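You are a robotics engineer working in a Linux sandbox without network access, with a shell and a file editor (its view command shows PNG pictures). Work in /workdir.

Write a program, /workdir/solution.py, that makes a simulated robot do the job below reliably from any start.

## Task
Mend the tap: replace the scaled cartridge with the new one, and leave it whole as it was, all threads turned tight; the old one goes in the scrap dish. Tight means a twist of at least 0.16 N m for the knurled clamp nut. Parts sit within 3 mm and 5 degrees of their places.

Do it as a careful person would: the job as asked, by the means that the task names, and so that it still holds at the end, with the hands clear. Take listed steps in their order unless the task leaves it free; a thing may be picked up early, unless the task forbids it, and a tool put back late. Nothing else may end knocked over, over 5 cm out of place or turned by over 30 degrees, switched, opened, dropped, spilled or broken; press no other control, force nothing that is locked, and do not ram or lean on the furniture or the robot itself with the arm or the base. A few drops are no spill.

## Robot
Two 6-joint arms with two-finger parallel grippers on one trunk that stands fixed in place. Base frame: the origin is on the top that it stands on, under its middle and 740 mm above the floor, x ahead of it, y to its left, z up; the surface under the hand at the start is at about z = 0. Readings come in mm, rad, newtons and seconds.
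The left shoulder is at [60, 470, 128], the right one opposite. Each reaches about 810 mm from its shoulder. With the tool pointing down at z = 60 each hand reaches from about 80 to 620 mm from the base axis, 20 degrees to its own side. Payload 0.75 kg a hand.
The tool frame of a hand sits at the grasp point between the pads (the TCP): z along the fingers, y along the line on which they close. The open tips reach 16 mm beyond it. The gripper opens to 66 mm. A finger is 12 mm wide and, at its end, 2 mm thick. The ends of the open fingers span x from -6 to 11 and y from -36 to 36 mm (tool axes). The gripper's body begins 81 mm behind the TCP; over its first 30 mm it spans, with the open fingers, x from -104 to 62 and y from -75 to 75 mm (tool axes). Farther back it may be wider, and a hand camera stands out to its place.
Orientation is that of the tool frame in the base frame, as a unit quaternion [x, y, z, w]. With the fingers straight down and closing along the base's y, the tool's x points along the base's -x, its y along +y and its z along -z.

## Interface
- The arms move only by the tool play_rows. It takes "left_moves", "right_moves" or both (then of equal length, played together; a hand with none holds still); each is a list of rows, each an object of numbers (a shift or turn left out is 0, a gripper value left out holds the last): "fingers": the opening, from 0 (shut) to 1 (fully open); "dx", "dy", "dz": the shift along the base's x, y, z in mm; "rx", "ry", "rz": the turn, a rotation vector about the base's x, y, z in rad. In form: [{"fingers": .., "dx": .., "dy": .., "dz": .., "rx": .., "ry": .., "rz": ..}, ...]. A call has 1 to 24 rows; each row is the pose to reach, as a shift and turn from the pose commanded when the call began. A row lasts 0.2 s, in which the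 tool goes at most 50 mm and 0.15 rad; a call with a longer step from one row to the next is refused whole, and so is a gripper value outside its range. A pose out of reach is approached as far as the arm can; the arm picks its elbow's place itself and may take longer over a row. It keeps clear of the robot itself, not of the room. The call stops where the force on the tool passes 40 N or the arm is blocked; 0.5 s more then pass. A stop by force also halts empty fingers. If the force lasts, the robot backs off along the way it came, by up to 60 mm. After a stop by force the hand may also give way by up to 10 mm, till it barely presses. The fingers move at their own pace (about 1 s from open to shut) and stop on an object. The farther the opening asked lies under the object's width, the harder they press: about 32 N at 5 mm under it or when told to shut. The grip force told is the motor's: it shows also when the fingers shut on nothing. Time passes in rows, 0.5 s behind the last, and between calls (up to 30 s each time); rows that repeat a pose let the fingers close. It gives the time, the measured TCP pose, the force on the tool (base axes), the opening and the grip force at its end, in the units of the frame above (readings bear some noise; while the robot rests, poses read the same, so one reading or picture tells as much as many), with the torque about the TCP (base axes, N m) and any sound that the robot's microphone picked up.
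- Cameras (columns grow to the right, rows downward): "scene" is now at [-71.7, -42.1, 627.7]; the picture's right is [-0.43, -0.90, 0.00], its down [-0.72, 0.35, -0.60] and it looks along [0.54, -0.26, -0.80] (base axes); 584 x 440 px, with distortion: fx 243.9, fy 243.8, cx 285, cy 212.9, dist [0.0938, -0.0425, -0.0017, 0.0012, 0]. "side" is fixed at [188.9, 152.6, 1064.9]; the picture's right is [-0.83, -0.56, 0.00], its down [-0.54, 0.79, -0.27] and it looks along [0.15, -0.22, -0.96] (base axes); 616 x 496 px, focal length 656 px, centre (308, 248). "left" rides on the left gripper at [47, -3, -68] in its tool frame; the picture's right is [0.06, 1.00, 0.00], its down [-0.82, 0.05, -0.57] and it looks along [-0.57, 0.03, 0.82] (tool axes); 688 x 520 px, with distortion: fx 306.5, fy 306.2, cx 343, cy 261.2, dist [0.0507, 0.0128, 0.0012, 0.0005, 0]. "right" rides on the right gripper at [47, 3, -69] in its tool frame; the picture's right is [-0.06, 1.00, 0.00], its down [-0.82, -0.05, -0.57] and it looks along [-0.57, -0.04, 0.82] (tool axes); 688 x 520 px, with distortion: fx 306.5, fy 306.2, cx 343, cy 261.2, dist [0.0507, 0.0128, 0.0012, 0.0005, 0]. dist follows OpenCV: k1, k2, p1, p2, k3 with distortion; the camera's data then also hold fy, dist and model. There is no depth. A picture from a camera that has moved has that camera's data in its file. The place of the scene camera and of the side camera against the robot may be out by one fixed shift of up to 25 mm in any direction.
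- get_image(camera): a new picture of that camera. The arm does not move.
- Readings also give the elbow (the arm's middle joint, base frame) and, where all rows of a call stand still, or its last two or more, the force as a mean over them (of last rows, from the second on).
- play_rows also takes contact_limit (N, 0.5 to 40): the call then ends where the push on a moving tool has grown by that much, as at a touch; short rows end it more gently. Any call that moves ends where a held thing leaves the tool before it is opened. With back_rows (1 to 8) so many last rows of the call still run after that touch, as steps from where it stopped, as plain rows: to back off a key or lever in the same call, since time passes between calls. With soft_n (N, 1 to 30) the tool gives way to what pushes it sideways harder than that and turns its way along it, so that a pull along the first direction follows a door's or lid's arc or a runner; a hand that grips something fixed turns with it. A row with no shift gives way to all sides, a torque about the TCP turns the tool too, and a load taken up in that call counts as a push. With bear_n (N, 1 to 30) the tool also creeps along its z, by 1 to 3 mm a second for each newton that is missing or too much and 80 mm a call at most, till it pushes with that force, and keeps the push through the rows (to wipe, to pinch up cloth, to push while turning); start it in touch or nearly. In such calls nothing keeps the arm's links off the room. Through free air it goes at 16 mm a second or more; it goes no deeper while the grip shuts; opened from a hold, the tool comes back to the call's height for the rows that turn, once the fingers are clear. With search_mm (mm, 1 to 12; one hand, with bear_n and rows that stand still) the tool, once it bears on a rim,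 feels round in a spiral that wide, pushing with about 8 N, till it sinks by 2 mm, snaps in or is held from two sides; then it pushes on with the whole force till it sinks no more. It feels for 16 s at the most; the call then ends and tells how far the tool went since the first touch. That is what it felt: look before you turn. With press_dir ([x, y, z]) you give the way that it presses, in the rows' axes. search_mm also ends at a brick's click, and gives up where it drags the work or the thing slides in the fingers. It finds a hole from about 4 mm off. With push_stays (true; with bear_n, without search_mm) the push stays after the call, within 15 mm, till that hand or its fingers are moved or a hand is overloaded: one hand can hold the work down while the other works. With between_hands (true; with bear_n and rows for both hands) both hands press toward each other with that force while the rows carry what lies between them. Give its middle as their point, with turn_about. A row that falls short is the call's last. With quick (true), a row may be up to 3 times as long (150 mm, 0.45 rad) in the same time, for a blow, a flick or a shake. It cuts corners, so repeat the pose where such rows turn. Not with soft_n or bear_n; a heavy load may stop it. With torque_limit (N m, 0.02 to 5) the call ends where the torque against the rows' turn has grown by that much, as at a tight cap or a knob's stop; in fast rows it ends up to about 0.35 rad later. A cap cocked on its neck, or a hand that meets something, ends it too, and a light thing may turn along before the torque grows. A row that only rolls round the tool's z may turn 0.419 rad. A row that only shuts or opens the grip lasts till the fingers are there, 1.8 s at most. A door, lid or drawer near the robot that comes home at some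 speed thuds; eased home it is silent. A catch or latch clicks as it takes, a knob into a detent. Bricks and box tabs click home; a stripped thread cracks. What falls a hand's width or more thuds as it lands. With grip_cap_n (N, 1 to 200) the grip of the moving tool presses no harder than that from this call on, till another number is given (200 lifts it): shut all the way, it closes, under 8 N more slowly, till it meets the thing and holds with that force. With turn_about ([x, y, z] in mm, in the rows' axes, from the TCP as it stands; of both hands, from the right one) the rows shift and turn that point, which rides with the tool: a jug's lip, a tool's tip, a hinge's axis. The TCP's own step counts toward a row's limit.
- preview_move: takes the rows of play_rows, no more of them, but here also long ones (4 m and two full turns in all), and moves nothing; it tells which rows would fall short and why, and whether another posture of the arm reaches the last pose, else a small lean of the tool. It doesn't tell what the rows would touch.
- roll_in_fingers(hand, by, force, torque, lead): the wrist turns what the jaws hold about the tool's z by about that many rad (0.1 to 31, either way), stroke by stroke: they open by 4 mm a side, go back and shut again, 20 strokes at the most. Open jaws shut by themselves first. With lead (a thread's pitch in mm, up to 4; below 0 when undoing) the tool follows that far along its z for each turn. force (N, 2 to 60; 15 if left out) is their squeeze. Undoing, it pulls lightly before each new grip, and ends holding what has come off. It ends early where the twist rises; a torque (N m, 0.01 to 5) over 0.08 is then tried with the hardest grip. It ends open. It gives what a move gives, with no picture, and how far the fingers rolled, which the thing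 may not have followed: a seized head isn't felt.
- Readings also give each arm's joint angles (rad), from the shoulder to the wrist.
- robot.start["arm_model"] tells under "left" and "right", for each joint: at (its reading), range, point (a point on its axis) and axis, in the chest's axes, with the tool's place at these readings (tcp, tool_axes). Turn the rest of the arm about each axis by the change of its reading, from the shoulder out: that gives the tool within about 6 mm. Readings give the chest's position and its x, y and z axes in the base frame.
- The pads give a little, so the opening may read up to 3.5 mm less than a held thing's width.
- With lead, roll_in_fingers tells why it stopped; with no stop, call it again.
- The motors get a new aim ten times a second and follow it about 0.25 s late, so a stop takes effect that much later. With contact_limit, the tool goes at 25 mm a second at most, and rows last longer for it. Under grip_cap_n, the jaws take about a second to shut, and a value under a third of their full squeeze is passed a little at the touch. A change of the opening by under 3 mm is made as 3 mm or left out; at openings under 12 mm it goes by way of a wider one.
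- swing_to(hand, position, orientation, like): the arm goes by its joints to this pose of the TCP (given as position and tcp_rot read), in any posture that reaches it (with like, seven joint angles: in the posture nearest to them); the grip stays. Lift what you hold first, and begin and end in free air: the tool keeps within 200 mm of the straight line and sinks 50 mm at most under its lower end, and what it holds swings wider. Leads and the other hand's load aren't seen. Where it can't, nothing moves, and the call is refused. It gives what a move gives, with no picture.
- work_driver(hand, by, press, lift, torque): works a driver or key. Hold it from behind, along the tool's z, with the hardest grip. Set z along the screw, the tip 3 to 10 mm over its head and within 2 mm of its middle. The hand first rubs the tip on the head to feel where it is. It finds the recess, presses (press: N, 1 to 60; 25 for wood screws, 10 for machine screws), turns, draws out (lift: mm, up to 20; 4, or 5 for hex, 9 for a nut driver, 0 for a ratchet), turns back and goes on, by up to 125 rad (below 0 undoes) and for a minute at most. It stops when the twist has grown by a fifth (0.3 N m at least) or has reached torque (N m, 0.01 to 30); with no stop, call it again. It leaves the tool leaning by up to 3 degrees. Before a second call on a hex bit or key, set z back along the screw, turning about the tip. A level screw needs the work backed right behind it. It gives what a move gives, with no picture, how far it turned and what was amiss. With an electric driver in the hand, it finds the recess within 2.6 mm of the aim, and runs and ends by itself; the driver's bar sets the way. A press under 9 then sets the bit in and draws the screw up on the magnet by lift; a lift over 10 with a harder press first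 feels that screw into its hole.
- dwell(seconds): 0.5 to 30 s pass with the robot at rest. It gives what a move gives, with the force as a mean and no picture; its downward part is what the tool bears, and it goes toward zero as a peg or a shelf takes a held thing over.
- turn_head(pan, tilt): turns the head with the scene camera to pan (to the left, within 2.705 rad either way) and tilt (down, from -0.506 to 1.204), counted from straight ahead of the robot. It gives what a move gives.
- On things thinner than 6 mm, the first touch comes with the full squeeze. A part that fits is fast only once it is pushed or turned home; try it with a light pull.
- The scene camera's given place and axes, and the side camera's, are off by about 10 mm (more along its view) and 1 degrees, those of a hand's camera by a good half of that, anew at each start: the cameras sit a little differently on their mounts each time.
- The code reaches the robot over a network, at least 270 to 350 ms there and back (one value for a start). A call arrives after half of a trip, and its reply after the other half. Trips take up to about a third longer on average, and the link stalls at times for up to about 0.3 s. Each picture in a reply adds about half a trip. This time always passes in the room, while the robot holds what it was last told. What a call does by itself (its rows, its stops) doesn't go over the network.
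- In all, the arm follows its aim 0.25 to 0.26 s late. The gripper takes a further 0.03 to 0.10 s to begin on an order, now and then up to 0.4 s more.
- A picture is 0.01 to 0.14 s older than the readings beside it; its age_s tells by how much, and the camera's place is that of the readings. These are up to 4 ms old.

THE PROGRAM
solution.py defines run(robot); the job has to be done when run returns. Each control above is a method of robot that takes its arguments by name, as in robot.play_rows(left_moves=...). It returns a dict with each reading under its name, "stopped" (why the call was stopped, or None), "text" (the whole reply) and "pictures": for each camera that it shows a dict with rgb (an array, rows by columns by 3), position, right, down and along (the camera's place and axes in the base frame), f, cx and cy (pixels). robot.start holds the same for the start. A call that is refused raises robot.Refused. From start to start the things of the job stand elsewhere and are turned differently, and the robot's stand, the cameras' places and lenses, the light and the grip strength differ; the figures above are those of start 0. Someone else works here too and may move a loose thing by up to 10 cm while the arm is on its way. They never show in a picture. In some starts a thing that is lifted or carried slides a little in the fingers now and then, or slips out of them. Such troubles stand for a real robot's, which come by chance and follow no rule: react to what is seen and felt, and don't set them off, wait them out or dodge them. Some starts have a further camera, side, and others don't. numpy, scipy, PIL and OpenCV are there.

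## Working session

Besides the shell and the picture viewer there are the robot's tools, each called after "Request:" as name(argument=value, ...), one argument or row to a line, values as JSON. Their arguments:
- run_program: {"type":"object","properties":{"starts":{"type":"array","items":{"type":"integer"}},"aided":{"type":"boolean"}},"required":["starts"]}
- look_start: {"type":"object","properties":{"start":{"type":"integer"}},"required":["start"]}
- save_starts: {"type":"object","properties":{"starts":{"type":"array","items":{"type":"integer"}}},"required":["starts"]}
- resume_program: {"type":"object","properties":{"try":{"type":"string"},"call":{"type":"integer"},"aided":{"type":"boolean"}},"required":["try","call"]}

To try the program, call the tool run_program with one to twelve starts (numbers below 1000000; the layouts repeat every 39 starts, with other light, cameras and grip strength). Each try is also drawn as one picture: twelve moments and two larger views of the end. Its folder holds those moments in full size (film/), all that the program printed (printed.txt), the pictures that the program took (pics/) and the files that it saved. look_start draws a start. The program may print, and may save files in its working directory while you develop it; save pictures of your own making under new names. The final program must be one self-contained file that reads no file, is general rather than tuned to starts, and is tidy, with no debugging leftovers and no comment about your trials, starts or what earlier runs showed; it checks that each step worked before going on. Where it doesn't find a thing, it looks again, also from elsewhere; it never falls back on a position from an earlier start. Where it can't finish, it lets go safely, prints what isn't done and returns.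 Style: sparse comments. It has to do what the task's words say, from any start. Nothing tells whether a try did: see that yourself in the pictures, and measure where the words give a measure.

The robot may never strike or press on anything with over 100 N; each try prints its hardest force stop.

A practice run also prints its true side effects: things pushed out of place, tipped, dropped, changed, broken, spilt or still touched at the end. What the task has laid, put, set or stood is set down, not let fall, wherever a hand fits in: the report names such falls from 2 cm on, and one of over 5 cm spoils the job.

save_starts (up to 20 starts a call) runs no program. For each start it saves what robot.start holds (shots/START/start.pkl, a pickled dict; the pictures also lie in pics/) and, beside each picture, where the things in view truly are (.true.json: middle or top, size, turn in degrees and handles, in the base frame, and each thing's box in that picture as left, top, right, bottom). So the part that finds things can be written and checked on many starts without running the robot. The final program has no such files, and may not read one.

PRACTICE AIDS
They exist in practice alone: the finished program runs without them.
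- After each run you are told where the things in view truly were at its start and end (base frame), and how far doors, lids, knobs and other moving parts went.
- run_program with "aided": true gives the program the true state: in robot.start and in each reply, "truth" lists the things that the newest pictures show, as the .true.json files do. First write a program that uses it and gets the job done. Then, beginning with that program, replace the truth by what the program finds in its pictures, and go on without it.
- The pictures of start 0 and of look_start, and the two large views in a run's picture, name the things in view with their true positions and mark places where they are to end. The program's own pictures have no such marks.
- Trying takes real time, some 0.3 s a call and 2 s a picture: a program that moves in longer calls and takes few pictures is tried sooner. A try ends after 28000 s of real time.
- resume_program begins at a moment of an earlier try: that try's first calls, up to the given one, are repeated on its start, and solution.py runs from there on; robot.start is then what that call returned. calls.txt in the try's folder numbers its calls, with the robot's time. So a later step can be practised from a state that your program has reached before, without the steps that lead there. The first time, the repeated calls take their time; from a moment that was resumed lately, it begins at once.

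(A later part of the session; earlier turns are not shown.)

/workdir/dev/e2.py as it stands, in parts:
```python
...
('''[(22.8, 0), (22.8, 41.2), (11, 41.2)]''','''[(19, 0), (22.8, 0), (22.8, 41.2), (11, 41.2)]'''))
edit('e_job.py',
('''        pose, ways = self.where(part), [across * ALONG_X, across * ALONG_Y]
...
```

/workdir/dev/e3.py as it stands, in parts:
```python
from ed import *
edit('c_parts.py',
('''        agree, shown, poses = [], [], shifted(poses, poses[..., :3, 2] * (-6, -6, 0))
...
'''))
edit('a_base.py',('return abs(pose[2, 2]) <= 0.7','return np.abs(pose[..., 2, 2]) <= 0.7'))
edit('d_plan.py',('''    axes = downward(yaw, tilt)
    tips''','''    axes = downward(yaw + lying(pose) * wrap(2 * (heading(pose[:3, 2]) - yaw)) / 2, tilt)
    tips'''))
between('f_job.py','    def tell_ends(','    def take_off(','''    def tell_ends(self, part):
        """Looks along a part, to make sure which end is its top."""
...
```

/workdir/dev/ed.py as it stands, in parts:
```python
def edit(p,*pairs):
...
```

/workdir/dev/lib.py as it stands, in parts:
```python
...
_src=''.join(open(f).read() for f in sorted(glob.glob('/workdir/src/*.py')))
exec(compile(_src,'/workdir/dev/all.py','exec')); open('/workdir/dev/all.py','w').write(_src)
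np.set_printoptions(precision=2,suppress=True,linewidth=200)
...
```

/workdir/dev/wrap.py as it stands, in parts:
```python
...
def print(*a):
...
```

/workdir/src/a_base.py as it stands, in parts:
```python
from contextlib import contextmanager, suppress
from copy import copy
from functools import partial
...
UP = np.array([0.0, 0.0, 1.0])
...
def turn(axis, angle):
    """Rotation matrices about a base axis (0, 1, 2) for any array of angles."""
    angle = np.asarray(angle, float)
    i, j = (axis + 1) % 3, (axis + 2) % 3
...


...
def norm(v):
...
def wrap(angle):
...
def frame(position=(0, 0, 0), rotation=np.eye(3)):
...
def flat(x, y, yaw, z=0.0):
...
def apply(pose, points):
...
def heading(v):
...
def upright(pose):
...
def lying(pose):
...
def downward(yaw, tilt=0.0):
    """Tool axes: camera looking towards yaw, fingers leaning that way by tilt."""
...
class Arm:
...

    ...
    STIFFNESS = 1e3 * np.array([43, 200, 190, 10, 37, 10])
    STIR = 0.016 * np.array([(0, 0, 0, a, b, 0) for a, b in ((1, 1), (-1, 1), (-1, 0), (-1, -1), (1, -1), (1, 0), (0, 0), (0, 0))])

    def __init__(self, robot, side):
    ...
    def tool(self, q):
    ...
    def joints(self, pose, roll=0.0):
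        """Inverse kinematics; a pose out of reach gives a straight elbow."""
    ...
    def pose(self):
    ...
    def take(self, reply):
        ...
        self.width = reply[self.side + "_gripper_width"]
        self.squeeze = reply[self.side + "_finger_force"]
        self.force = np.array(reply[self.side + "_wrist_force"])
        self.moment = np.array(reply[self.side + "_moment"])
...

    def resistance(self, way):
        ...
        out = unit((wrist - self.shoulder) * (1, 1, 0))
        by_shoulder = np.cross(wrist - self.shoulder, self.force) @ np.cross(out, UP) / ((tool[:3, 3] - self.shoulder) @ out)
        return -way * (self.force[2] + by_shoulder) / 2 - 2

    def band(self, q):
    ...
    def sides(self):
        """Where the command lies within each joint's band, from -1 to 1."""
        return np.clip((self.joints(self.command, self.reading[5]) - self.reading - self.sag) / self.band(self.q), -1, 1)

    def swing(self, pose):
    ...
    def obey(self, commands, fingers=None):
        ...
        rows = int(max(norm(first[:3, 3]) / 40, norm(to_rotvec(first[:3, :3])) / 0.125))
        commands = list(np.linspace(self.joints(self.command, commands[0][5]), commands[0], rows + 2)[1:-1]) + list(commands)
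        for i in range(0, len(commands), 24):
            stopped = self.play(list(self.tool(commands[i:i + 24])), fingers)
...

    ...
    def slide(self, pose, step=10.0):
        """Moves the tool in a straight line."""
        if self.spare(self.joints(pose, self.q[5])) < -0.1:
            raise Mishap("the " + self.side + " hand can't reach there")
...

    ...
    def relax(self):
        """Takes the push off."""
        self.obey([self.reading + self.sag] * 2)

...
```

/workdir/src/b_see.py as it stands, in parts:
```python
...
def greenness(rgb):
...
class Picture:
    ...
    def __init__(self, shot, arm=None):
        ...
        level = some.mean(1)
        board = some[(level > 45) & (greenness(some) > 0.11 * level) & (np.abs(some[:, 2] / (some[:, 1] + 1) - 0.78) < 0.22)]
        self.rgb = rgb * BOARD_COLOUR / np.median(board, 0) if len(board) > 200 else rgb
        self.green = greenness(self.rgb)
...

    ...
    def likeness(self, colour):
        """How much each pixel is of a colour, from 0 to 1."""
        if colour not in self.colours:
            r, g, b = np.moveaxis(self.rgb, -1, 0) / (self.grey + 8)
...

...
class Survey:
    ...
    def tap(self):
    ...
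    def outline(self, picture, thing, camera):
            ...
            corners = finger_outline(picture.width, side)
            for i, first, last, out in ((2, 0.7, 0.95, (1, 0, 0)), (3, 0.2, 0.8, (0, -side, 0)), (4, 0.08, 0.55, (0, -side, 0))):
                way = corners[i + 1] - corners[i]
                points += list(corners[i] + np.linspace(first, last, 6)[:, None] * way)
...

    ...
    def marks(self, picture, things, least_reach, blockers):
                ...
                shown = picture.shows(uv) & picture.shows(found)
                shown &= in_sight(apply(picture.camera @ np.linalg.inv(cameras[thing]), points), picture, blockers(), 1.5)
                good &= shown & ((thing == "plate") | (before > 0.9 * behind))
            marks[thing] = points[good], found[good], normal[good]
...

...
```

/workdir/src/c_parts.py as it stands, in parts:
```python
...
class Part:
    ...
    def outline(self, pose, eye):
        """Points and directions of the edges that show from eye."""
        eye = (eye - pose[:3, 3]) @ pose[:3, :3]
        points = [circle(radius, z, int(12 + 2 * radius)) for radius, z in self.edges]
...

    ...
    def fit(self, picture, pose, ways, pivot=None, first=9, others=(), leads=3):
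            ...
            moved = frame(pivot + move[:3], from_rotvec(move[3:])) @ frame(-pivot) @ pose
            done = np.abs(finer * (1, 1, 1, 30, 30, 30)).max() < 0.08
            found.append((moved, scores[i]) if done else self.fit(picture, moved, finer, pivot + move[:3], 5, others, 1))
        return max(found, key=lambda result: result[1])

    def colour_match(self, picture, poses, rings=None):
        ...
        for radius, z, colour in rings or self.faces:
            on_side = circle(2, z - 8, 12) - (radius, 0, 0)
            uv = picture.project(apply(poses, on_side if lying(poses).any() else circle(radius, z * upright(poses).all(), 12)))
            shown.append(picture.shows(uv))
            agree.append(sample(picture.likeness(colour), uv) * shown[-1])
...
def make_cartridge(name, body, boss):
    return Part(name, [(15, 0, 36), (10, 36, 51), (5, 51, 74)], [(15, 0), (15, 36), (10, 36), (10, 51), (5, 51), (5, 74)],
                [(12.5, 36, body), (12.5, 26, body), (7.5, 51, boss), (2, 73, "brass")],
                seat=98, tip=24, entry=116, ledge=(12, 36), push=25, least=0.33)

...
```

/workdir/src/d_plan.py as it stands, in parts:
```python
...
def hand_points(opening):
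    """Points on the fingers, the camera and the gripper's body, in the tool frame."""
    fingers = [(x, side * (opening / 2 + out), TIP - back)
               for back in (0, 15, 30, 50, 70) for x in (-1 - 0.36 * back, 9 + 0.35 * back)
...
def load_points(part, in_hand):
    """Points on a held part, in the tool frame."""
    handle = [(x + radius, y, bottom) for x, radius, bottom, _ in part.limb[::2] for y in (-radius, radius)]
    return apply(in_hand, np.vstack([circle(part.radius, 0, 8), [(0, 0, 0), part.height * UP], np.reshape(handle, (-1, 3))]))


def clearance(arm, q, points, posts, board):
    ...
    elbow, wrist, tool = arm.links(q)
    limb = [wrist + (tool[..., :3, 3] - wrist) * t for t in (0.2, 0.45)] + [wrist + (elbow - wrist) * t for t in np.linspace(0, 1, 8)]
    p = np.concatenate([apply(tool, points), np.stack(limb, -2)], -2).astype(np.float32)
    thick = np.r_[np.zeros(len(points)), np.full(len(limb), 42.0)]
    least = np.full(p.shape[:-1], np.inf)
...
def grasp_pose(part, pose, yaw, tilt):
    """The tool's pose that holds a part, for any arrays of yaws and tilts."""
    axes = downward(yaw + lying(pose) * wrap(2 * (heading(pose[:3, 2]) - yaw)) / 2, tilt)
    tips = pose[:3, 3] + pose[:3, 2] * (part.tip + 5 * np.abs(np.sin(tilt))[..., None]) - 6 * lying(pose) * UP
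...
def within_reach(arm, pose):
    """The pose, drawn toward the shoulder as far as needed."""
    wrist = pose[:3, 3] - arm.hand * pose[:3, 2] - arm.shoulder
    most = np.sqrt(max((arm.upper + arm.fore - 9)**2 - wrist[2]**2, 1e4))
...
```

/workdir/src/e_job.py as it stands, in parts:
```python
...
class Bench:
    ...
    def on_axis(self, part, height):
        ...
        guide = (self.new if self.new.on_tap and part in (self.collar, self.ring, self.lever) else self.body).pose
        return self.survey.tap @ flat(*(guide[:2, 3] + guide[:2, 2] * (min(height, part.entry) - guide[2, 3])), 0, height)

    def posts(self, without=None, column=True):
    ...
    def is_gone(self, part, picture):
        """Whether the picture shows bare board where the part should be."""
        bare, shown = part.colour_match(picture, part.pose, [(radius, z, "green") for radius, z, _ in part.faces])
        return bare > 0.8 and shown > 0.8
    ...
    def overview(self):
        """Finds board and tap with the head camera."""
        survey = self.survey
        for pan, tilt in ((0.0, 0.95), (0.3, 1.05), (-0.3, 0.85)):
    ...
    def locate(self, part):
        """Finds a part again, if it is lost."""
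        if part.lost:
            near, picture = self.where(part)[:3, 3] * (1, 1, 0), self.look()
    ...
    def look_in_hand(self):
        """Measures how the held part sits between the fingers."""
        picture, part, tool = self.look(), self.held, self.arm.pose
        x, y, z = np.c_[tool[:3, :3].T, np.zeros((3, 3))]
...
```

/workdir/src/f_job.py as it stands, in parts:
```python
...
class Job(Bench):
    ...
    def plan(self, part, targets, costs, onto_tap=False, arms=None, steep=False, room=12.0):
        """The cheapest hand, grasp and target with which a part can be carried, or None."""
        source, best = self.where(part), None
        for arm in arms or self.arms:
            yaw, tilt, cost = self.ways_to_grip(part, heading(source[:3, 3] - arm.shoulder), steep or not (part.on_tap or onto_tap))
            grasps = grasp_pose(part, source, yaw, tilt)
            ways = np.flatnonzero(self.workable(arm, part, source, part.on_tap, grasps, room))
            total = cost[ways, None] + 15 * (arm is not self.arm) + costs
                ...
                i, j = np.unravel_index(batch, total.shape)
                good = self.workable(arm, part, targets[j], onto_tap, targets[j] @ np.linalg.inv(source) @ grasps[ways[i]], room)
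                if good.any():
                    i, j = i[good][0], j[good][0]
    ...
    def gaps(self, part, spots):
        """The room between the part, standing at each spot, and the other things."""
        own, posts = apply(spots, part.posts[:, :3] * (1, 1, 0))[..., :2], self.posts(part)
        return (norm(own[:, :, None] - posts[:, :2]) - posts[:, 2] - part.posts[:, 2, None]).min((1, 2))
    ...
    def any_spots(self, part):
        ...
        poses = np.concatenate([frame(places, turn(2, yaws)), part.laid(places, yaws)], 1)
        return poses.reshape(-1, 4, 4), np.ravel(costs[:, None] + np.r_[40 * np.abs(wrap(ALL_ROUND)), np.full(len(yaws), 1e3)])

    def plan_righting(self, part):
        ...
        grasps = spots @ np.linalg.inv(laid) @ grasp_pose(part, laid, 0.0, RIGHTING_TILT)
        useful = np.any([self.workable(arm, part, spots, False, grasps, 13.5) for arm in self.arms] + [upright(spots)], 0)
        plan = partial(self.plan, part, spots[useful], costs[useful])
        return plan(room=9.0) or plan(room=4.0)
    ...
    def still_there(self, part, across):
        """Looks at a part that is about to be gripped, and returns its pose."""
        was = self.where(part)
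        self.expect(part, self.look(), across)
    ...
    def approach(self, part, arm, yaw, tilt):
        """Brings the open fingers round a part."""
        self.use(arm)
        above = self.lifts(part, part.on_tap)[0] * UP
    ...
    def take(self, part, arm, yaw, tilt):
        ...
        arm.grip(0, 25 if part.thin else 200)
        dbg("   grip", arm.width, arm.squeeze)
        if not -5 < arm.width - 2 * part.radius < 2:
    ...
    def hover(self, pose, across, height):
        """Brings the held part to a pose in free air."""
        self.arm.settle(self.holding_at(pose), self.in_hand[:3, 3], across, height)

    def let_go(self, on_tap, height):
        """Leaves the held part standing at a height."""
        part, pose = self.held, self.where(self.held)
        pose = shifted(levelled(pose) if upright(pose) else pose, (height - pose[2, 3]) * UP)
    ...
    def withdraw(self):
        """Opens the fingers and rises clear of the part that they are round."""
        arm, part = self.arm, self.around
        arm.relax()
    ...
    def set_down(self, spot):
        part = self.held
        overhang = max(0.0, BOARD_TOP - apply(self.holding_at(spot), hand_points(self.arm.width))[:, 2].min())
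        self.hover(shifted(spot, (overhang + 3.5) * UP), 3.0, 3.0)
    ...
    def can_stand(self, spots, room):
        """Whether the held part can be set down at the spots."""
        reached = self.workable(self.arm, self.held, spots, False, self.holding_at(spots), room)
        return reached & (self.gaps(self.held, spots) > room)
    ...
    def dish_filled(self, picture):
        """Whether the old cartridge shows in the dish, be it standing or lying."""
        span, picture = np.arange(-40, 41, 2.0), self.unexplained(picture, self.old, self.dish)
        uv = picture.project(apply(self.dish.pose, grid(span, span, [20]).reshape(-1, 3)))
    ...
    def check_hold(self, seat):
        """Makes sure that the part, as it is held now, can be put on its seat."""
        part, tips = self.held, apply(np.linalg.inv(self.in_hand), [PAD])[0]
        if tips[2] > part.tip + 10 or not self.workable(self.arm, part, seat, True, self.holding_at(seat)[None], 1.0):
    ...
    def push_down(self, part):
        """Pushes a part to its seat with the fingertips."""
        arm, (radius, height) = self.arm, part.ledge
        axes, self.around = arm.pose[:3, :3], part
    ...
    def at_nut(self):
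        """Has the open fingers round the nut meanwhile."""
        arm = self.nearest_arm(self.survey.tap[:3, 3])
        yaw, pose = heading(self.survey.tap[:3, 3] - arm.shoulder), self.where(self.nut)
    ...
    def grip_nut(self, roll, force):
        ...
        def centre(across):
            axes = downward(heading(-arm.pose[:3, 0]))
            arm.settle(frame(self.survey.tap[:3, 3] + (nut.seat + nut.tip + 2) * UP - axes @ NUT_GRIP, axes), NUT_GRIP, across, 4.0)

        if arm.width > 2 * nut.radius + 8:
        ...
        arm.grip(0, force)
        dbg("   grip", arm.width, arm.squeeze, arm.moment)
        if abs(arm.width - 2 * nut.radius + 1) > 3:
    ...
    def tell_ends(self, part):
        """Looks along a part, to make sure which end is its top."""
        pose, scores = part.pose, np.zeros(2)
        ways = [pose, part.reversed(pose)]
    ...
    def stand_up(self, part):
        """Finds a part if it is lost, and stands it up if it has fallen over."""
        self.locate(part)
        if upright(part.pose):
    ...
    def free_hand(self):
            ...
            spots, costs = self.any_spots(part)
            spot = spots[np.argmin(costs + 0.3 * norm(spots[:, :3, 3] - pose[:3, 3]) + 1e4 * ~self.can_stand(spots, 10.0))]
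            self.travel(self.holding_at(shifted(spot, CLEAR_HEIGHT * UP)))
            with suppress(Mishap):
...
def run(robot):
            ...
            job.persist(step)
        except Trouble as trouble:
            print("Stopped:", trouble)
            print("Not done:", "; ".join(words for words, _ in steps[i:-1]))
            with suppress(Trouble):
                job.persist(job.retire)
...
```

```bash
cd /workdir && cat > /tmp/e.py <<'E'
import sys,re; sys.path.insert(0,'/workdir/dev')
from ed import *
edit('a_base.py',
('from contextlib import contextmanager, suppress\n','"""Replaces the cartridge of a mixer tap. Lengths are in mm; poses are 4 x 4 matrices in the base frame."""\nfrom contextlib import contextmanager, suppress\n'),
('        self.squeeze = reply[self.side + "_finger_force"]\n',''),
('''    STIR = 0.016 * np.array([(0, 0, 0, a, b, 0) for a, b in ((1, 1), (-1, 1), (-1, 0), (-1, -1), (1, -1), (1, 0), (0, 0), (0, 0))])
''','''    STIR = 0.016 * np.array([(1, 1), (-1, 1), (-1, 0), (-1, -1), (1, -1), (1, 0), (0, 0), (0, 0)]) @ np.eye(6)[3:5]
'''),
('''        by_shoulder = np.cross(wrist - self.shoulder, self.force) @ np.cross(out, UP) / ((tool[:3, 3] - self.shoulder) @ out)
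''','''        torque = np.cross(wrist - self.shoulder, self.force) @ np.cross(out, UP)
        by_shoulder = torque / ((tool[:3, 3] - self.shoulder) @ out)
'''),
('''        return np.clip((self.joints(self.command, self.reading[5]) - self.reading - self.sag) / self.band(self.q), -1, 1)
''','''        lead = self.joints(self.command, self.reading[5]) - self.reading - self.sag
        return np.clip(lead / self.band(self.q), -1, 1)
'''),
('''        commands = list(np.linspace(self.joints(self.command, commands[0][5]), commands[0], rows + 2)[1:-1]) + list(commands)
''','''        commands = [*np.linspace(self.joints(self.command, commands[0][5]), commands[0], rows + 2)[1:-1], *commands]
'''),
('        """Takes the push off."""\n',''),
('        """Moves the tool in a straight line."""\n',''),
('''    """Rotation matrices about a base axis (0, 1, 2) for any array of angles."""\n''',''))
edit('b_see.py',
('''        board = some[(level > 45) & (greenness(some) > 0.11 * level) & (np.abs(some[:, 2] / (some[:, 1] + 1) - 0.78) < 0.22)]
''','''        blueness = some[:, 2] / (some[:, 1] + 1)
        board = some[(level > 45) & (greenness(some) > 0.11 * level) & (np.abs(blueness - 0.78) < 0.22)]
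'''),
('''            for i, first, last, out in ((2, 0.7, 0.95, (1, 0, 0)), (3, 0.2, 0.8, (0, -side, 0)), (4, 0.08, 0.55, (0, -side, 0))):
''','''            inward = (0, -side, 0)
            for i, first, last, out in ((2, 0.7, 0.95, (1, 0, 0)), (3, 0.2, 0.8, inward), (4, 0.08, 0.55, inward)):
'''),
('''                shown &= in_sight(apply(picture.camera @ np.linalg.inv(cameras[thing]), points), picture, blockers(), 1.5)
''','''                in_base = apply(picture.camera @ np.linalg.inv(cameras[thing]), points)
                shown &= in_sight(in_base, picture, blockers(), 1.5)
'''),
('        """How much each pixel is of a colour, from 0 to 1."""\n',''))
edit('c_parts.py',
('''            done = np.abs(finer * (1, 1, 1, 30, 30, 30)).max() < 0.08
            found.append((moved, scores[i]) if done else self.fit(picture, moved, finer, pivot + move[:3], 5, others, 1))
''','''            if np.abs(finer * (1, 1, 1, 30, 30, 30)).max() < 0.08:
                found.append((moved, scores[i]))
            else:
                found.append(self.fit(picture, moved, finer, pivot + move[:3], 5, others, 1))
'''),
('''            on_side = circle(2, z - 8, 12) - (radius, 0, 0)
            uv = picture.project(apply(poses, on_side if lying(poses).any() else circle(radius, z * upright(poses).all(), 12)))
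''','''            if lying(poses).any():
                points = circle(2, z - 8, 12) - (radius, 0, 0)
            else:
                points = circle(radius, z * upright(poses).all(), 12)
            uv = picture.project(apply(poses, points))
'''),
('''    return Part(name, [(15, 0, 36), (10, 36, 51), (5, 51, 74)], [(15, 0), (15, 36), (10, 36), (10, 51), (5, 51), (5, 74)],
''','''    return Part(name, [(15, 0, 36), (10, 36, 51), (5, 51, 74)],
                [(15, 0), (15, 36), (10, 36), (10, 51), (5, 51), (5, 74)],
'''),
('        """Points and directions of the edges that show from eye."""\n',''))
edit('d_plan.py',
('''    return apply(in_hand, np.vstack([circle(part.radius, 0, 8), [(0, 0, 0), part.height * UP], np.reshape(handle, (-1, 3))]))
''','''    return apply(in_hand, [*circle(part.radius, 0, 8), (0, 0, 0), part.height * UP, *handle])
'''),
('''    limb = [wrist + (tool[..., :3, 3] - wrist) * t for t in (0.2, 0.45)] + [wrist + (elbow - wrist) * t for t in np.linspace(0, 1, 8)]
''','''    limb = [wrist + (tool[..., :3, 3] - wrist) * t for t in (0.2, 0.45)]
    limb += [wrist + (elbow - wrist) * t for t in np.linspace(0, 1, 8)]
'''),
('    """Points on a held part, in the tool frame."""\n',''),
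('    """Points on the fingers, the camera and the gripper\'s body, in the tool frame."""\n',''),
('    """The tool\'s pose that holds a part, for any arrays of yaws and tilts."""\n',''),
('    """The pose, drawn toward the shoulder as far as needed."""\n',''))
edit('e_job.py',
('''        return self.survey.tap @ flat(*(guide[:2, 3] + guide[:2, 2] * (min(height, part.entry) - guide[2, 3])), 0, height)
''','''        place = guide[:2, 3] + guide[:2, 2] * (min(height, part.entry) - guide[2, 3])
        return self.survey.tap @ flat(*place, 0, height)
'''),
('        """Finds a part again, if it is lost."""\n',''),
('        """Measures how the held part sits between the fingers."""\n',''),
('        """Finds board and tap with the head camera."""\n',''),
('        """Whether the picture shows bare board where the part should be."""\n',''))
edit('f_job.py',
('arm.width, arm.squeeze)','arm.width)'),('arm.width, arm.squeeze, ','arm.width, '),
('''        source, best = self.where(part), None
        for arm in arms or self.arms:
            yaw, tilt, cost = self.ways_to_grip(part, heading(source[:3, 3] - arm.shoulder), steep or not (part.on_tap or onto_tap))
''','''        source, best = self.where(part), None
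        steep = steep or not (part.on_tap or onto_tap)
        for arm in arms or self.arms:
            yaw, tilt, cost = self.ways_to_grip(part, heading(source[:3, 3] - arm.shoulder), steep)
'''),
('''                good = self.workable(arm, part, targets[j], onto_tap, targets[j] @ np.linalg.inv(source) @ grasps[ways[i]], room)
''','''                at_target = targets[j] @ np.linalg.inv(source) @ grasps[ways[i]]
                good = self.workable(arm, part, targets[j], onto_tap, at_target, room)
'''),
('''        return poses.reshape(-1, 4, 4), np.ravel(costs[:, None] + np.r_[40 * np.abs(wrap(ALL_ROUND)), np.full(len(yaws), 1e3)])
''','''        extra = np.r_[40 * np.abs(wrap(ALL_ROUND)), np.full(len(yaws), 1e3)]
        return poses.reshape(-1, 4, 4), np.ravel(costs[:, None] + extra)
'''),
('''        useful = np.any([self.workable(arm, part, spots, False, grasps, 13.5) for arm in self.arms] + [upright(spots)], 0)
''','''        useful = upright(spots)
        for arm in self.arms:
            useful |= self.workable(arm, part, spots, False, grasps, 13.5)
'''),
('''            axes = downward(heading(-arm.pose[:3, 0]))
            arm.settle(frame(self.survey.tap[:3, 3] + (nut.seat + nut.tip + 2) * UP - axes @ NUT_GRIP, axes), NUT_GRIP, across, 4.0)
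''','''            axes, middle = downward(heading(-arm.pose[:3, 0])), self.survey.tap[:3, 3] + (nut.seat + nut.tip + 2) * UP
            arm.settle(frame(middle - axes @ NUT_GRIP, axes), NUT_GRIP, across, 4.0)
'''),
('''            spot = spots[np.argmin(costs + 0.3 * norm(spots[:, :3, 3] - pose[:3, 3]) + 1e4 * ~self.can_stand(spots, 10.0))]
''','''            costs += 0.3 * norm(spots[:, :3, 3] - pose[:3, 3]) + 1e4 * ~self.can_stand(spots, 10.0)
            spot = spots[costs.argmin()]
'''),
('        """Brings the open fingers round a part."""\n',''),
('        """Brings the held part to a pose in free air."""\n',''),
('        """Leaves the held part standing at a height."""\n',''),
('        """Opens the fingers and rises clear of the part that they are round."""\n',''),
('        """Whether the held part can be set down at the spots."""\n',''),
('        """The room between the part, standing at each spot, and the other things."""\n',''),
('        """Looks at a part that is about to be gripped, and returns its pose."""\n',''),
('        """Pushes a part to its seat with the fingertips."""\n',''),
('        """Makes sure that the part, as it is held now, can be put on its seat."""\n',''),
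('        """Finds a part if it is lost, and stands it up if it has fallen over."""\n',''),
('        """Has the open fingers round the nut meanwhile."""\n',''),
('        """Whether the old cartridge shows in the dish, be it standing or lying."""\n',''),
('        """Looks along a part, to make sure which end is its top."""\n',''),
('''        except Trouble as trouble:
            print("Stopped:", trouble)
            print("Not done:", "; ".join(words for words, _ in steps[i:-1]))
''','''        except (Trouble, ValueError, IndexError) as trouble:
            print("Stopped:", trouble)
            print("Not done:", "; ".join(words for words, _ in steps[i:-1] or steps[-1:]))
'''))
E
python3 /tmp/e.py && python3 dev/final.py && sed -n 1,60p dev/t12.py
```

```text
1719 lines; longest 120 over 120: 0 docstrings 74 comments 8
unused ['run']
from lib import *
import lib
# kinematic dry run of the whole job
def dry(n,noise=0.0):
    j=truejob(n);notes=[];st=dict(top=0,room=99,rows=0);rng=np.random.default_rng(n)
    j.robot.Refused=KeyError
    for a in j.arms:
        a.offset=rng.normal(0,.03,6)*(1,.3,.3,1.5,1,1.5);a.reading=a.joints(j.home(a));a.command=a.tool(a.reading)
    def follow(a,path,fingers=None):
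        path=np.array(path);lo,hi=a.limits.T;r=path-a.offset
        if (r<lo+.01).any() or (r>hi-.01).any(): notes.append('LIMIT '+st['step'])
        st['top']=max(st['top'],a.tool(path)[:,2,3].max()*(st['step']!='take the hands away'));st['rows']+=len(path)
        a.reading=path[-1]-a.offset+rng.normal(0,noise,6);a.command=a.tool(a.reading)
        if fingers is not None:a.width=fingers
    Arm.follow=follow
    Arm.settle=lambda a,pose,*k:a.slide(pose)
    Arm.relax=lambda a:None;Arm.swing=lambda a,p:None;Arm.play=lambda a,*k,**kw:None
    def roll(a,angle): a.reading=a.reading+np.eye(6)[5]*angle*a.sense
    Arm.roll=roll
    def grip(a,opening,force=0): a.width=opening or 2*j.around.radius-1
    Arm.grip=grip
    def drive(a,way,longest=4,aim=None):
        a.slide(shifted(a.pose,way*3*UP));yield 20,1
    Arm.drive=drive
    j.look=j.look_in_hand=lambda:None;j.expect=lambda *a:None;j.find_dish=lambda p:True;j.find_stem=lambda p:None
    j.pull_off=lambda p:j.arm.slide(shifted(j.arm.pose,18*UP))
    def push_on(part,aim): j.arm.slide(j.holding_at(j.on_axis(part,j.rest(part))));return True
    j.push_on=push_on
    j.check_seat=lambda part:setattr(part,'pose',flat(0,0,0,j.rest(part)))
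    def twist(*a): j.nut.pose[2,3]=104;return [1,1]
    j.twist=twist
    route0=lib.route
    def route1(arm,goal,points,posts,board):
        rows=route0(arm,goal,points,posts,board)
        dense=np.concatenate([np.linspace(a,b,4)[1:] for a,b in zip([arm.q]+rows,rows)])
        c=clearance(arm,dense,points,posts,board).min()
        if c<st['room']: st['room']=c;st['where']=st['step']
        return rows
    lib.route=route1
    lib.print=lambda *a:notes.append(' '.join(map(str,a)))
    try:
        for name,step in j.steps()[1:]:
            st['step']=name;j.persist(step)
    except Trouble as e: notes.append('FAIL '+name+str(e))
    lib.route=route0
    sys.stdout.write(f"{n} top {st['top']:.0f} room {st['room']:.1f} ({st['where']}) rows {st['rows']} {notes}\n");sys.stdout.flush()
if __name__=='__main__':
    for n in map(int,sys.argv[1:]) if sys.argv[1:] else range(39): dry(n,0.002)
```

```bash
cd /workdir && wc -l solution.py && python3 -m py_compile solution.py && python3 -m pyflakes solution.py 2>&1 | head; ls dev src; sed -n 1,80p dev/t12.py
```

```text
1718 solution.py
python3.13: No module named pyflakes
dev:
D.pkl
all.py
an1.py
an2.py
an3.py
an4.py
an5.py
an6.py
base.py
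build.sh
circ.py
circ2.py
col.py
e1.py
e2.py
e3.py
ed.py
final.py
ih.py
kin.py
lag.py
lag2.py
lag3.py
lib.py
m.png
m1.png
mkck.py
mont.py
o1.txt
o2.txt
s.sh
st.py
st2.py
st3.py
stiff.py
stiff2.py
stiff3.py
stiff4.py
stiff5.py
stiff6.py
stiff7.py
t1.py
t10.py
t11.py
t12.py
t13.py
t14.py
t15.py
t16.py
t17.py
t18.py
t19.py
t2.py
t20.py
t21.py
t22.py
t23.py
t24.py
t25.py
t26.py
t27.py
t3.py
t4.py
t5.py
t6.py
t7.py
t8.py
t9.py
tab.py
v.py
vis0.py
wrap.py
x1.py
x2.py
x20.py
x21.py
x22.py
x3.py
x4.py

src:
a_base.py
b_see.py
c_parts.py
d_plan.py
e_job.py
f_job.py
from lib import *
import lib
# kinematic dry run of the whole job
def dry(n,noise=0.0):
    j=truejob(n);notes=[];st=dict(top=0,room=99,rows=0);rng=np.random.default_rng(n)
    j.robot.Refused=KeyError
    for a in j.arms:
        a.offset=rng.normal(0,.03,6)*(1,.3,.3,1.5,1,1.5);a.reading=a.joints(j.home(a));a.command=a.tool(a.reading)
    def follow(a,path,fingers=None):
        path=np.array(path);lo,hi=a.limits.T;r=path-a.offset
        if (r<lo+.01).any() or (r>hi-.01).any(): notes.append('LIMIT '+st['step'])
        st['top']=max(st['top'],a.tool(path)[:,2,3].max()*(st['step']!='take the hands away'));st['rows']+=len(path)
        a.reading=path[-1]-a.offset+rng.normal(0,noise,6);a.command=a.tool(a.reading)
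        if fingers is not None:a.width=fingers
    Arm.follow=follow
    Arm.settle=lambda a,pose,*k:a.slide(pose)
    Arm.relax=lambda a:None;Arm.swing=lambda a,p:None;Arm.play=lambda a,*k,**kw:None
    def roll(a,angle): a.reading=a.reading+np.eye(6)[5]*angle*a.sense
    Arm.roll=roll
    def grip(a,opening,force=0): a.width=opening or 2*j.around.radius-1
    Arm.grip=grip
    def drive(a,way,longest=4,aim=None):
        a.slide(shifted(a.pose,way*3*UP));yield 20,1
    Arm.drive=drive
    j.look=j.look_in_hand=lambda:None;j.expect=lambda *a:None;j.find_dish=lambda p:True;j.find_stem=lambda p:None
    j.pull_off=lambda p:j.arm.slide(shifted(j.arm.pose,18*UP))
    def push_on(part,aim): j.arm.slide(j.holding_at(j.on_axis(part,j.rest(part))));return True
    j.push_on=push_on
    j.check_seat=lambda part:setattr(part,'pose',flat(0,0,0,j.rest(part)))
    def twist(*a): j.nut.pose[2,3]=104;return [1,1]
    j.twist=twist
    route0=lib.route
    def route1(arm,goal,points,posts,board):
        rows=route0(arm,goal,points,posts,board)
        dense=np.concatenate([np.linspace(a,b,4)[1:] for a,b in zip([arm.q]+rows,rows)])
        c=clearance(arm,dense,points,posts,board).min()
        if c<st['room']: st['room']=c;st['where']=st['step']
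        return rows
    lib.route=route1
    lib.print=lambda *a:notes.append(' '.join(map(str,a)))
    try:
        for name,step in j.steps()[1:]:
            st['step']=name;j.persist(step)
    except Trouble as e: notes.append('FAIL '+name+str(e))
    lib.route=route0
    sys.stdout.write(f"{n} top {st['top']:.0f} room {st['room']:.1f} ({st['where']}) rows {st['rows']} {notes}\n");sys.stdout.flush()
if __name__=='__main__':
    for n in map(int,sys.argv[1:]) if sys.argv[1:] else range(39): dry(n,0.002)
```

```bash
cd /workdir && for f in a_base b_see c_parts d_plan e_job f_job; do diff src_bak33/$f.py src/$f.py; done | head -400
```

```text
0a1
> """Replaces the cartridge of a mixer tap. Lengths are in mm; poses are 4 x 4 matrices in the base frame."""
24d24
<     """Rotation matrices about a base axis (0, 1, 2) for any array of angles."""
109c109
<     STIR = 0.016 * np.array([(0, 0, 0, a, b, 0) for a, b in ((1, 1), (-1, 1), (-1, 0), (-1, -1), (1, -1), (1, 0), (0, 0), (0, 0))])
---
>     STIR = 0.016 * np.array([(1, 1), (-1, 1), (-1, 0), (-1, -1), (1, -1), (1, 0), (0, 0), (0, 0)]) @ np.eye(6)[3:5]
181d180
<         self.squeeze = reply[self.side + "_finger_force"]
190c189,190
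<         by_shoulder = np.cross(wrist - self.shoulder, self.force) @ np.cross(out, UP) / ((tool[:3, 3] - self.shoulder) @ out)
---
>         torque = np.cross(wrist - self.shoulder, self.force) @ np.cross(out, UP)
>         by_shoulder = torque / ((tool[:3, 3] - self.shoulder) @ out)
200c200,201
<         return np.clip((self.joints(self.command, self.reading[5]) - self.reading - self.sag) / self.band(self.q), -1, 1)
---
>         lead = self.joints(self.command, self.reading[5]) - self.reading - self.sag
>         return np.clip(lead / self.band(self.q), -1, 1)
235c236
<         commands = list(np.linspace(self.joints(self.command, commands[0][5]), commands[0], rows + 2)[1:-1]) + list(commands)
---
>         commands = [*np.linspace(self.joints(self.command, commands[0][5]), commands[0], rows + 2)[1:-1], *commands]
266d266
<         """Moves the tool in a straight line."""
334d333
<         """Takes the push off."""
40c40,41
<         board = some[(level > 45) & (greenness(some) > 0.11 * level) & (np.abs(some[:, 2] / (some[:, 1] + 1) - 0.78) < 0.22)]
---
>         blueness = some[:, 2] / (some[:, 1] + 1)
>         board = some[(level > 45) & (greenness(some) > 0.11 * level) & (np.abs(blueness - 0.78) < 0.22)]
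61d61
<         """How much each pixel is of a colour, from 0 to 1."""
225c225,226
<             for i, first, last, out in ((2, 0.7, 0.95, (1, 0, 0)), (3, 0.2, 0.8, (0, -side, 0)), (4, 0.08, 0.55, (0, -side, 0))):
---
>             inward = (0, -side, 0)
>             for i, first, last, out in ((2, 0.7, 0.95, (1, 0, 0)), (3, 0.2, 0.8, inward), (4, 0.08, 0.55, inward)):
264c265,266
<                 shown &= in_sight(apply(picture.camera @ np.linalg.inv(cameras[thing]), points), picture, blockers(), 1.5)
---
>                 in_base = apply(picture.camera @ np.linalg.inv(cameras[thing]), points)
>                 shown &= in_sight(in_base, picture, blockers(), 1.5)
61d60
<         """Points and directions of the edges that show from eye."""
101,102c100,103
<             done = np.abs(finer * (1, 1, 1, 30, 30, 30)).max() < 0.08
<             found.append((moved, scores[i]) if done else self.fit(picture, moved, finer, pivot + move[:3], 5, others, 1))
---
>             if np.abs(finer * (1, 1, 1, 30, 30, 30)).max() < 0.08:
>                 found.append((moved, scores[i]))
>             else:
>                 found.append(self.fit(picture, moved, finer, pivot + move[:3], 5, others, 1))
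109,110c110,114
<             on_side = circle(2, z - 8, 12) - (radius, 0, 0)
<             uv = picture.project(apply(poses, on_side if lying(poses).any() else circle(radius, z * upright(poses).all(), 12)))
---
>             if lying(poses).any():
>                 points = circle(2, z - 8, 12) - (radius, 0, 0)
>             else:
>                 points = circle(radius, z * upright(poses).all(), 12)
>             uv = picture.project(apply(poses, points))
144c148,149
<     return Part(name, [(15, 0, 36), (10, 36, 51), (5, 51, 74)], [(15, 0), (15, 36), (10, 36), (10, 51), (5, 51), (5, 74)],
---
>     return Part(name, [(15, 0, 36), (10, 36, 51), (5, 51, 74)],
>                 [(15, 0), (15, 36), (10, 36), (10, 51), (5, 51), (5, 74)],
15d14
<     """Points on the fingers, the camera and the gripper's body, in the tool frame."""
25d23
<     """Points on a held part, in the tool frame."""
27c25
<     return apply(in_hand, np.vstack([circle(part.radius, 0, 8), [(0, 0, 0), part.height * UP], np.reshape(handle, (-1, 3))]))
---
>     return apply(in_hand, [*circle(part.radius, 0, 8), (0, 0, 0), part.height * UP, *handle])
33c31,32
<     limb = [wrist + (tool[..., :3, 3] - wrist) * t for t in (0.2, 0.45)] + [wrist + (elbow - wrist) * t for t in np.linspace(0, 1, 8)]
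---
>     limb = [wrist + (tool[..., :3, 3] - wrist) * t for t in (0.2, 0.45)]
>     limb += [wrist + (elbow - wrist) * t for t in np.linspace(0, 1, 8)]
47d45
<     """The tool's pose that holds a part, for any arrays of yaws and tilts."""
54d51
<     """The pose, drawn toward the shoulder as far as needed."""
41c41,42
<         return self.survey.tap @ flat(*(guide[:2, 3] + guide[:2, 2] * (min(height, part.entry) - guide[2, 3])), 0, height)
---
>         place = guide[:2, 3] + guide[:2, 2] * (min(height, part.entry) - guide[2, 3])
>         return self.survey.tap @ flat(*place, 0, height)
115d115
<         """Whether the picture shows bare board where the part should be."""
140d139
<         """Finds board and tap with the head camera."""
298d296
<         """Finds a part again, if it is lost."""
318d315
<         """Measures how the held part sits between the fingers."""
58a59
>         steep = steep or not (part.on_tap or onto_tap)
60c61
<             yaw, tilt, cost = self.ways_to_grip(part, heading(source[:3, 3] - arm.shoulder), steep or not (part.on_tap or onto_tap))
---
>             yaw, tilt, cost = self.ways_to_grip(part, heading(source[:3, 3] - arm.shoulder), steep)
68c69,70
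<                 good = self.workable(arm, part, targets[j], onto_tap, targets[j] @ np.linalg.inv(source) @ grasps[ways[i]], room)
---
>                 at_target = targets[j] @ np.linalg.inv(source) @ grasps[ways[i]]
>                 good = self.workable(arm, part, targets[j], onto_tap, at_target, room)
77d78
<         """The room between the part, standing at each spot, and the other things."""
96c97,98
<         return poses.reshape(-1, 4, 4), np.ravel(costs[:, None] + np.r_[40 * np.abs(wrap(ALL_ROUND)), np.full(len(yaws), 1e3)])
---
>         extra = np.r_[40 * np.abs(wrap(ALL_ROUND)), np.full(len(yaws), 1e3)]
>         return poses.reshape(-1, 4, 4), np.ravel(costs[:, None] + extra)
103c105,107
<         useful = np.any([self.workable(arm, part, spots, False, grasps, 13.5) for arm in self.arms] + [upright(spots)], 0)
---
>         useful = upright(spots)
>         for arm in self.arms:
>             useful |= self.workable(arm, part, spots, False, grasps, 13.5)
116d119
<         """Looks at a part that is about to be gripped, and returns its pose."""
126d128
<         """Brings the open fingers round a part."""
143c145
<         dbg("   grip", arm.width, arm.squeeze)
---
>         dbg("   grip", arm.width)
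166d167
<         """Brings the held part to a pose in free air."""
170d170
<         """Leaves the held part standing at a height."""
178d177
<         """Opens the fingers and rises clear of the part that they are round."""
199d197
<         """Whether the held part can be set down at the spots."""
214d211
<         """Whether the old cartridge shows in the dish, be it standing or lying."""
252d248
<         """Makes sure that the part, as it is held now, can be put on its seat."""
303d298
<         """Pushes a part to its seat with the fingertips."""
350d344
<         """Has the open fingers round the nut meanwhile."""
375,376c369,370
<             axes = downward(heading(-arm.pose[:3, 0]))
<             arm.settle(frame(self.survey.tap[:3, 3] + (nut.seat + nut.tip + 2) * UP - axes @ NUT_GRIP, axes), NUT_GRIP, across, 4.0)
---
>             axes, middle = downward(heading(-arm.pose[:3, 0])), self.survey.tap[:3, 3] + (nut.seat + nut.tip + 2) * UP
>             arm.settle(frame(middle - axes @ NUT_GRIP, axes), NUT_GRIP, across, 4.0)
385c379
<         dbg("   grip", arm.width, arm.squeeze, arm.moment)
---
>         dbg("   grip", arm.width, arm.moment)
436d429
<         """Looks along a part, to make sure which end is its top."""
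450d442
<         """Finds a part if it is lost, and stands it up if it has fallen over."""
501c493,494
<             spot = spots[np.argmin(costs + 0.3 * norm(spots[:, :3, 3] - pose[:3, 3]) + 1e4 * ~self.can_stand(spots, 10.0))]
---
>             costs += 0.3 * norm(spots[:, :3, 3] - pose[:3, 3]) + 1e4 * ~self.can_stand(spots, 10.0)
>             spot = spots[costs.argmin()]
538c531
<         except Trouble as trouble:
---
>         except (Trouble, ValueError, IndexError) as trouble:
540c533
<             print("Not done:", "; ".join(words for words, _ in steps[i:-1]))
---
>             print("Not done:", "; ".join(words for words, _ in steps[i:-1] or steps[-1:]))
```

```bash
cd /workdir/dev && sed -i 's/def push_on(part,aim):/def push_on(part,*a,**k):/' t12.py && (timeout 550 python3 t12.py 14 15 16 3 2>&1 | tail -12); cd .. && grep -n "squeeze" solution.py | head; grep -c "dbg" solution.py
```

```text
14 top 350 room 10.0 (fit the new cartridge) rows 905 []
15 top 352 room 9.5 (take off the shroud) rows 815 []
16 top 331 room 8.8 (take the hands away) rows 739 []
3 top 356 room 8.4 (put the old cartridge in the scrap dish) rows 886 []
0
```

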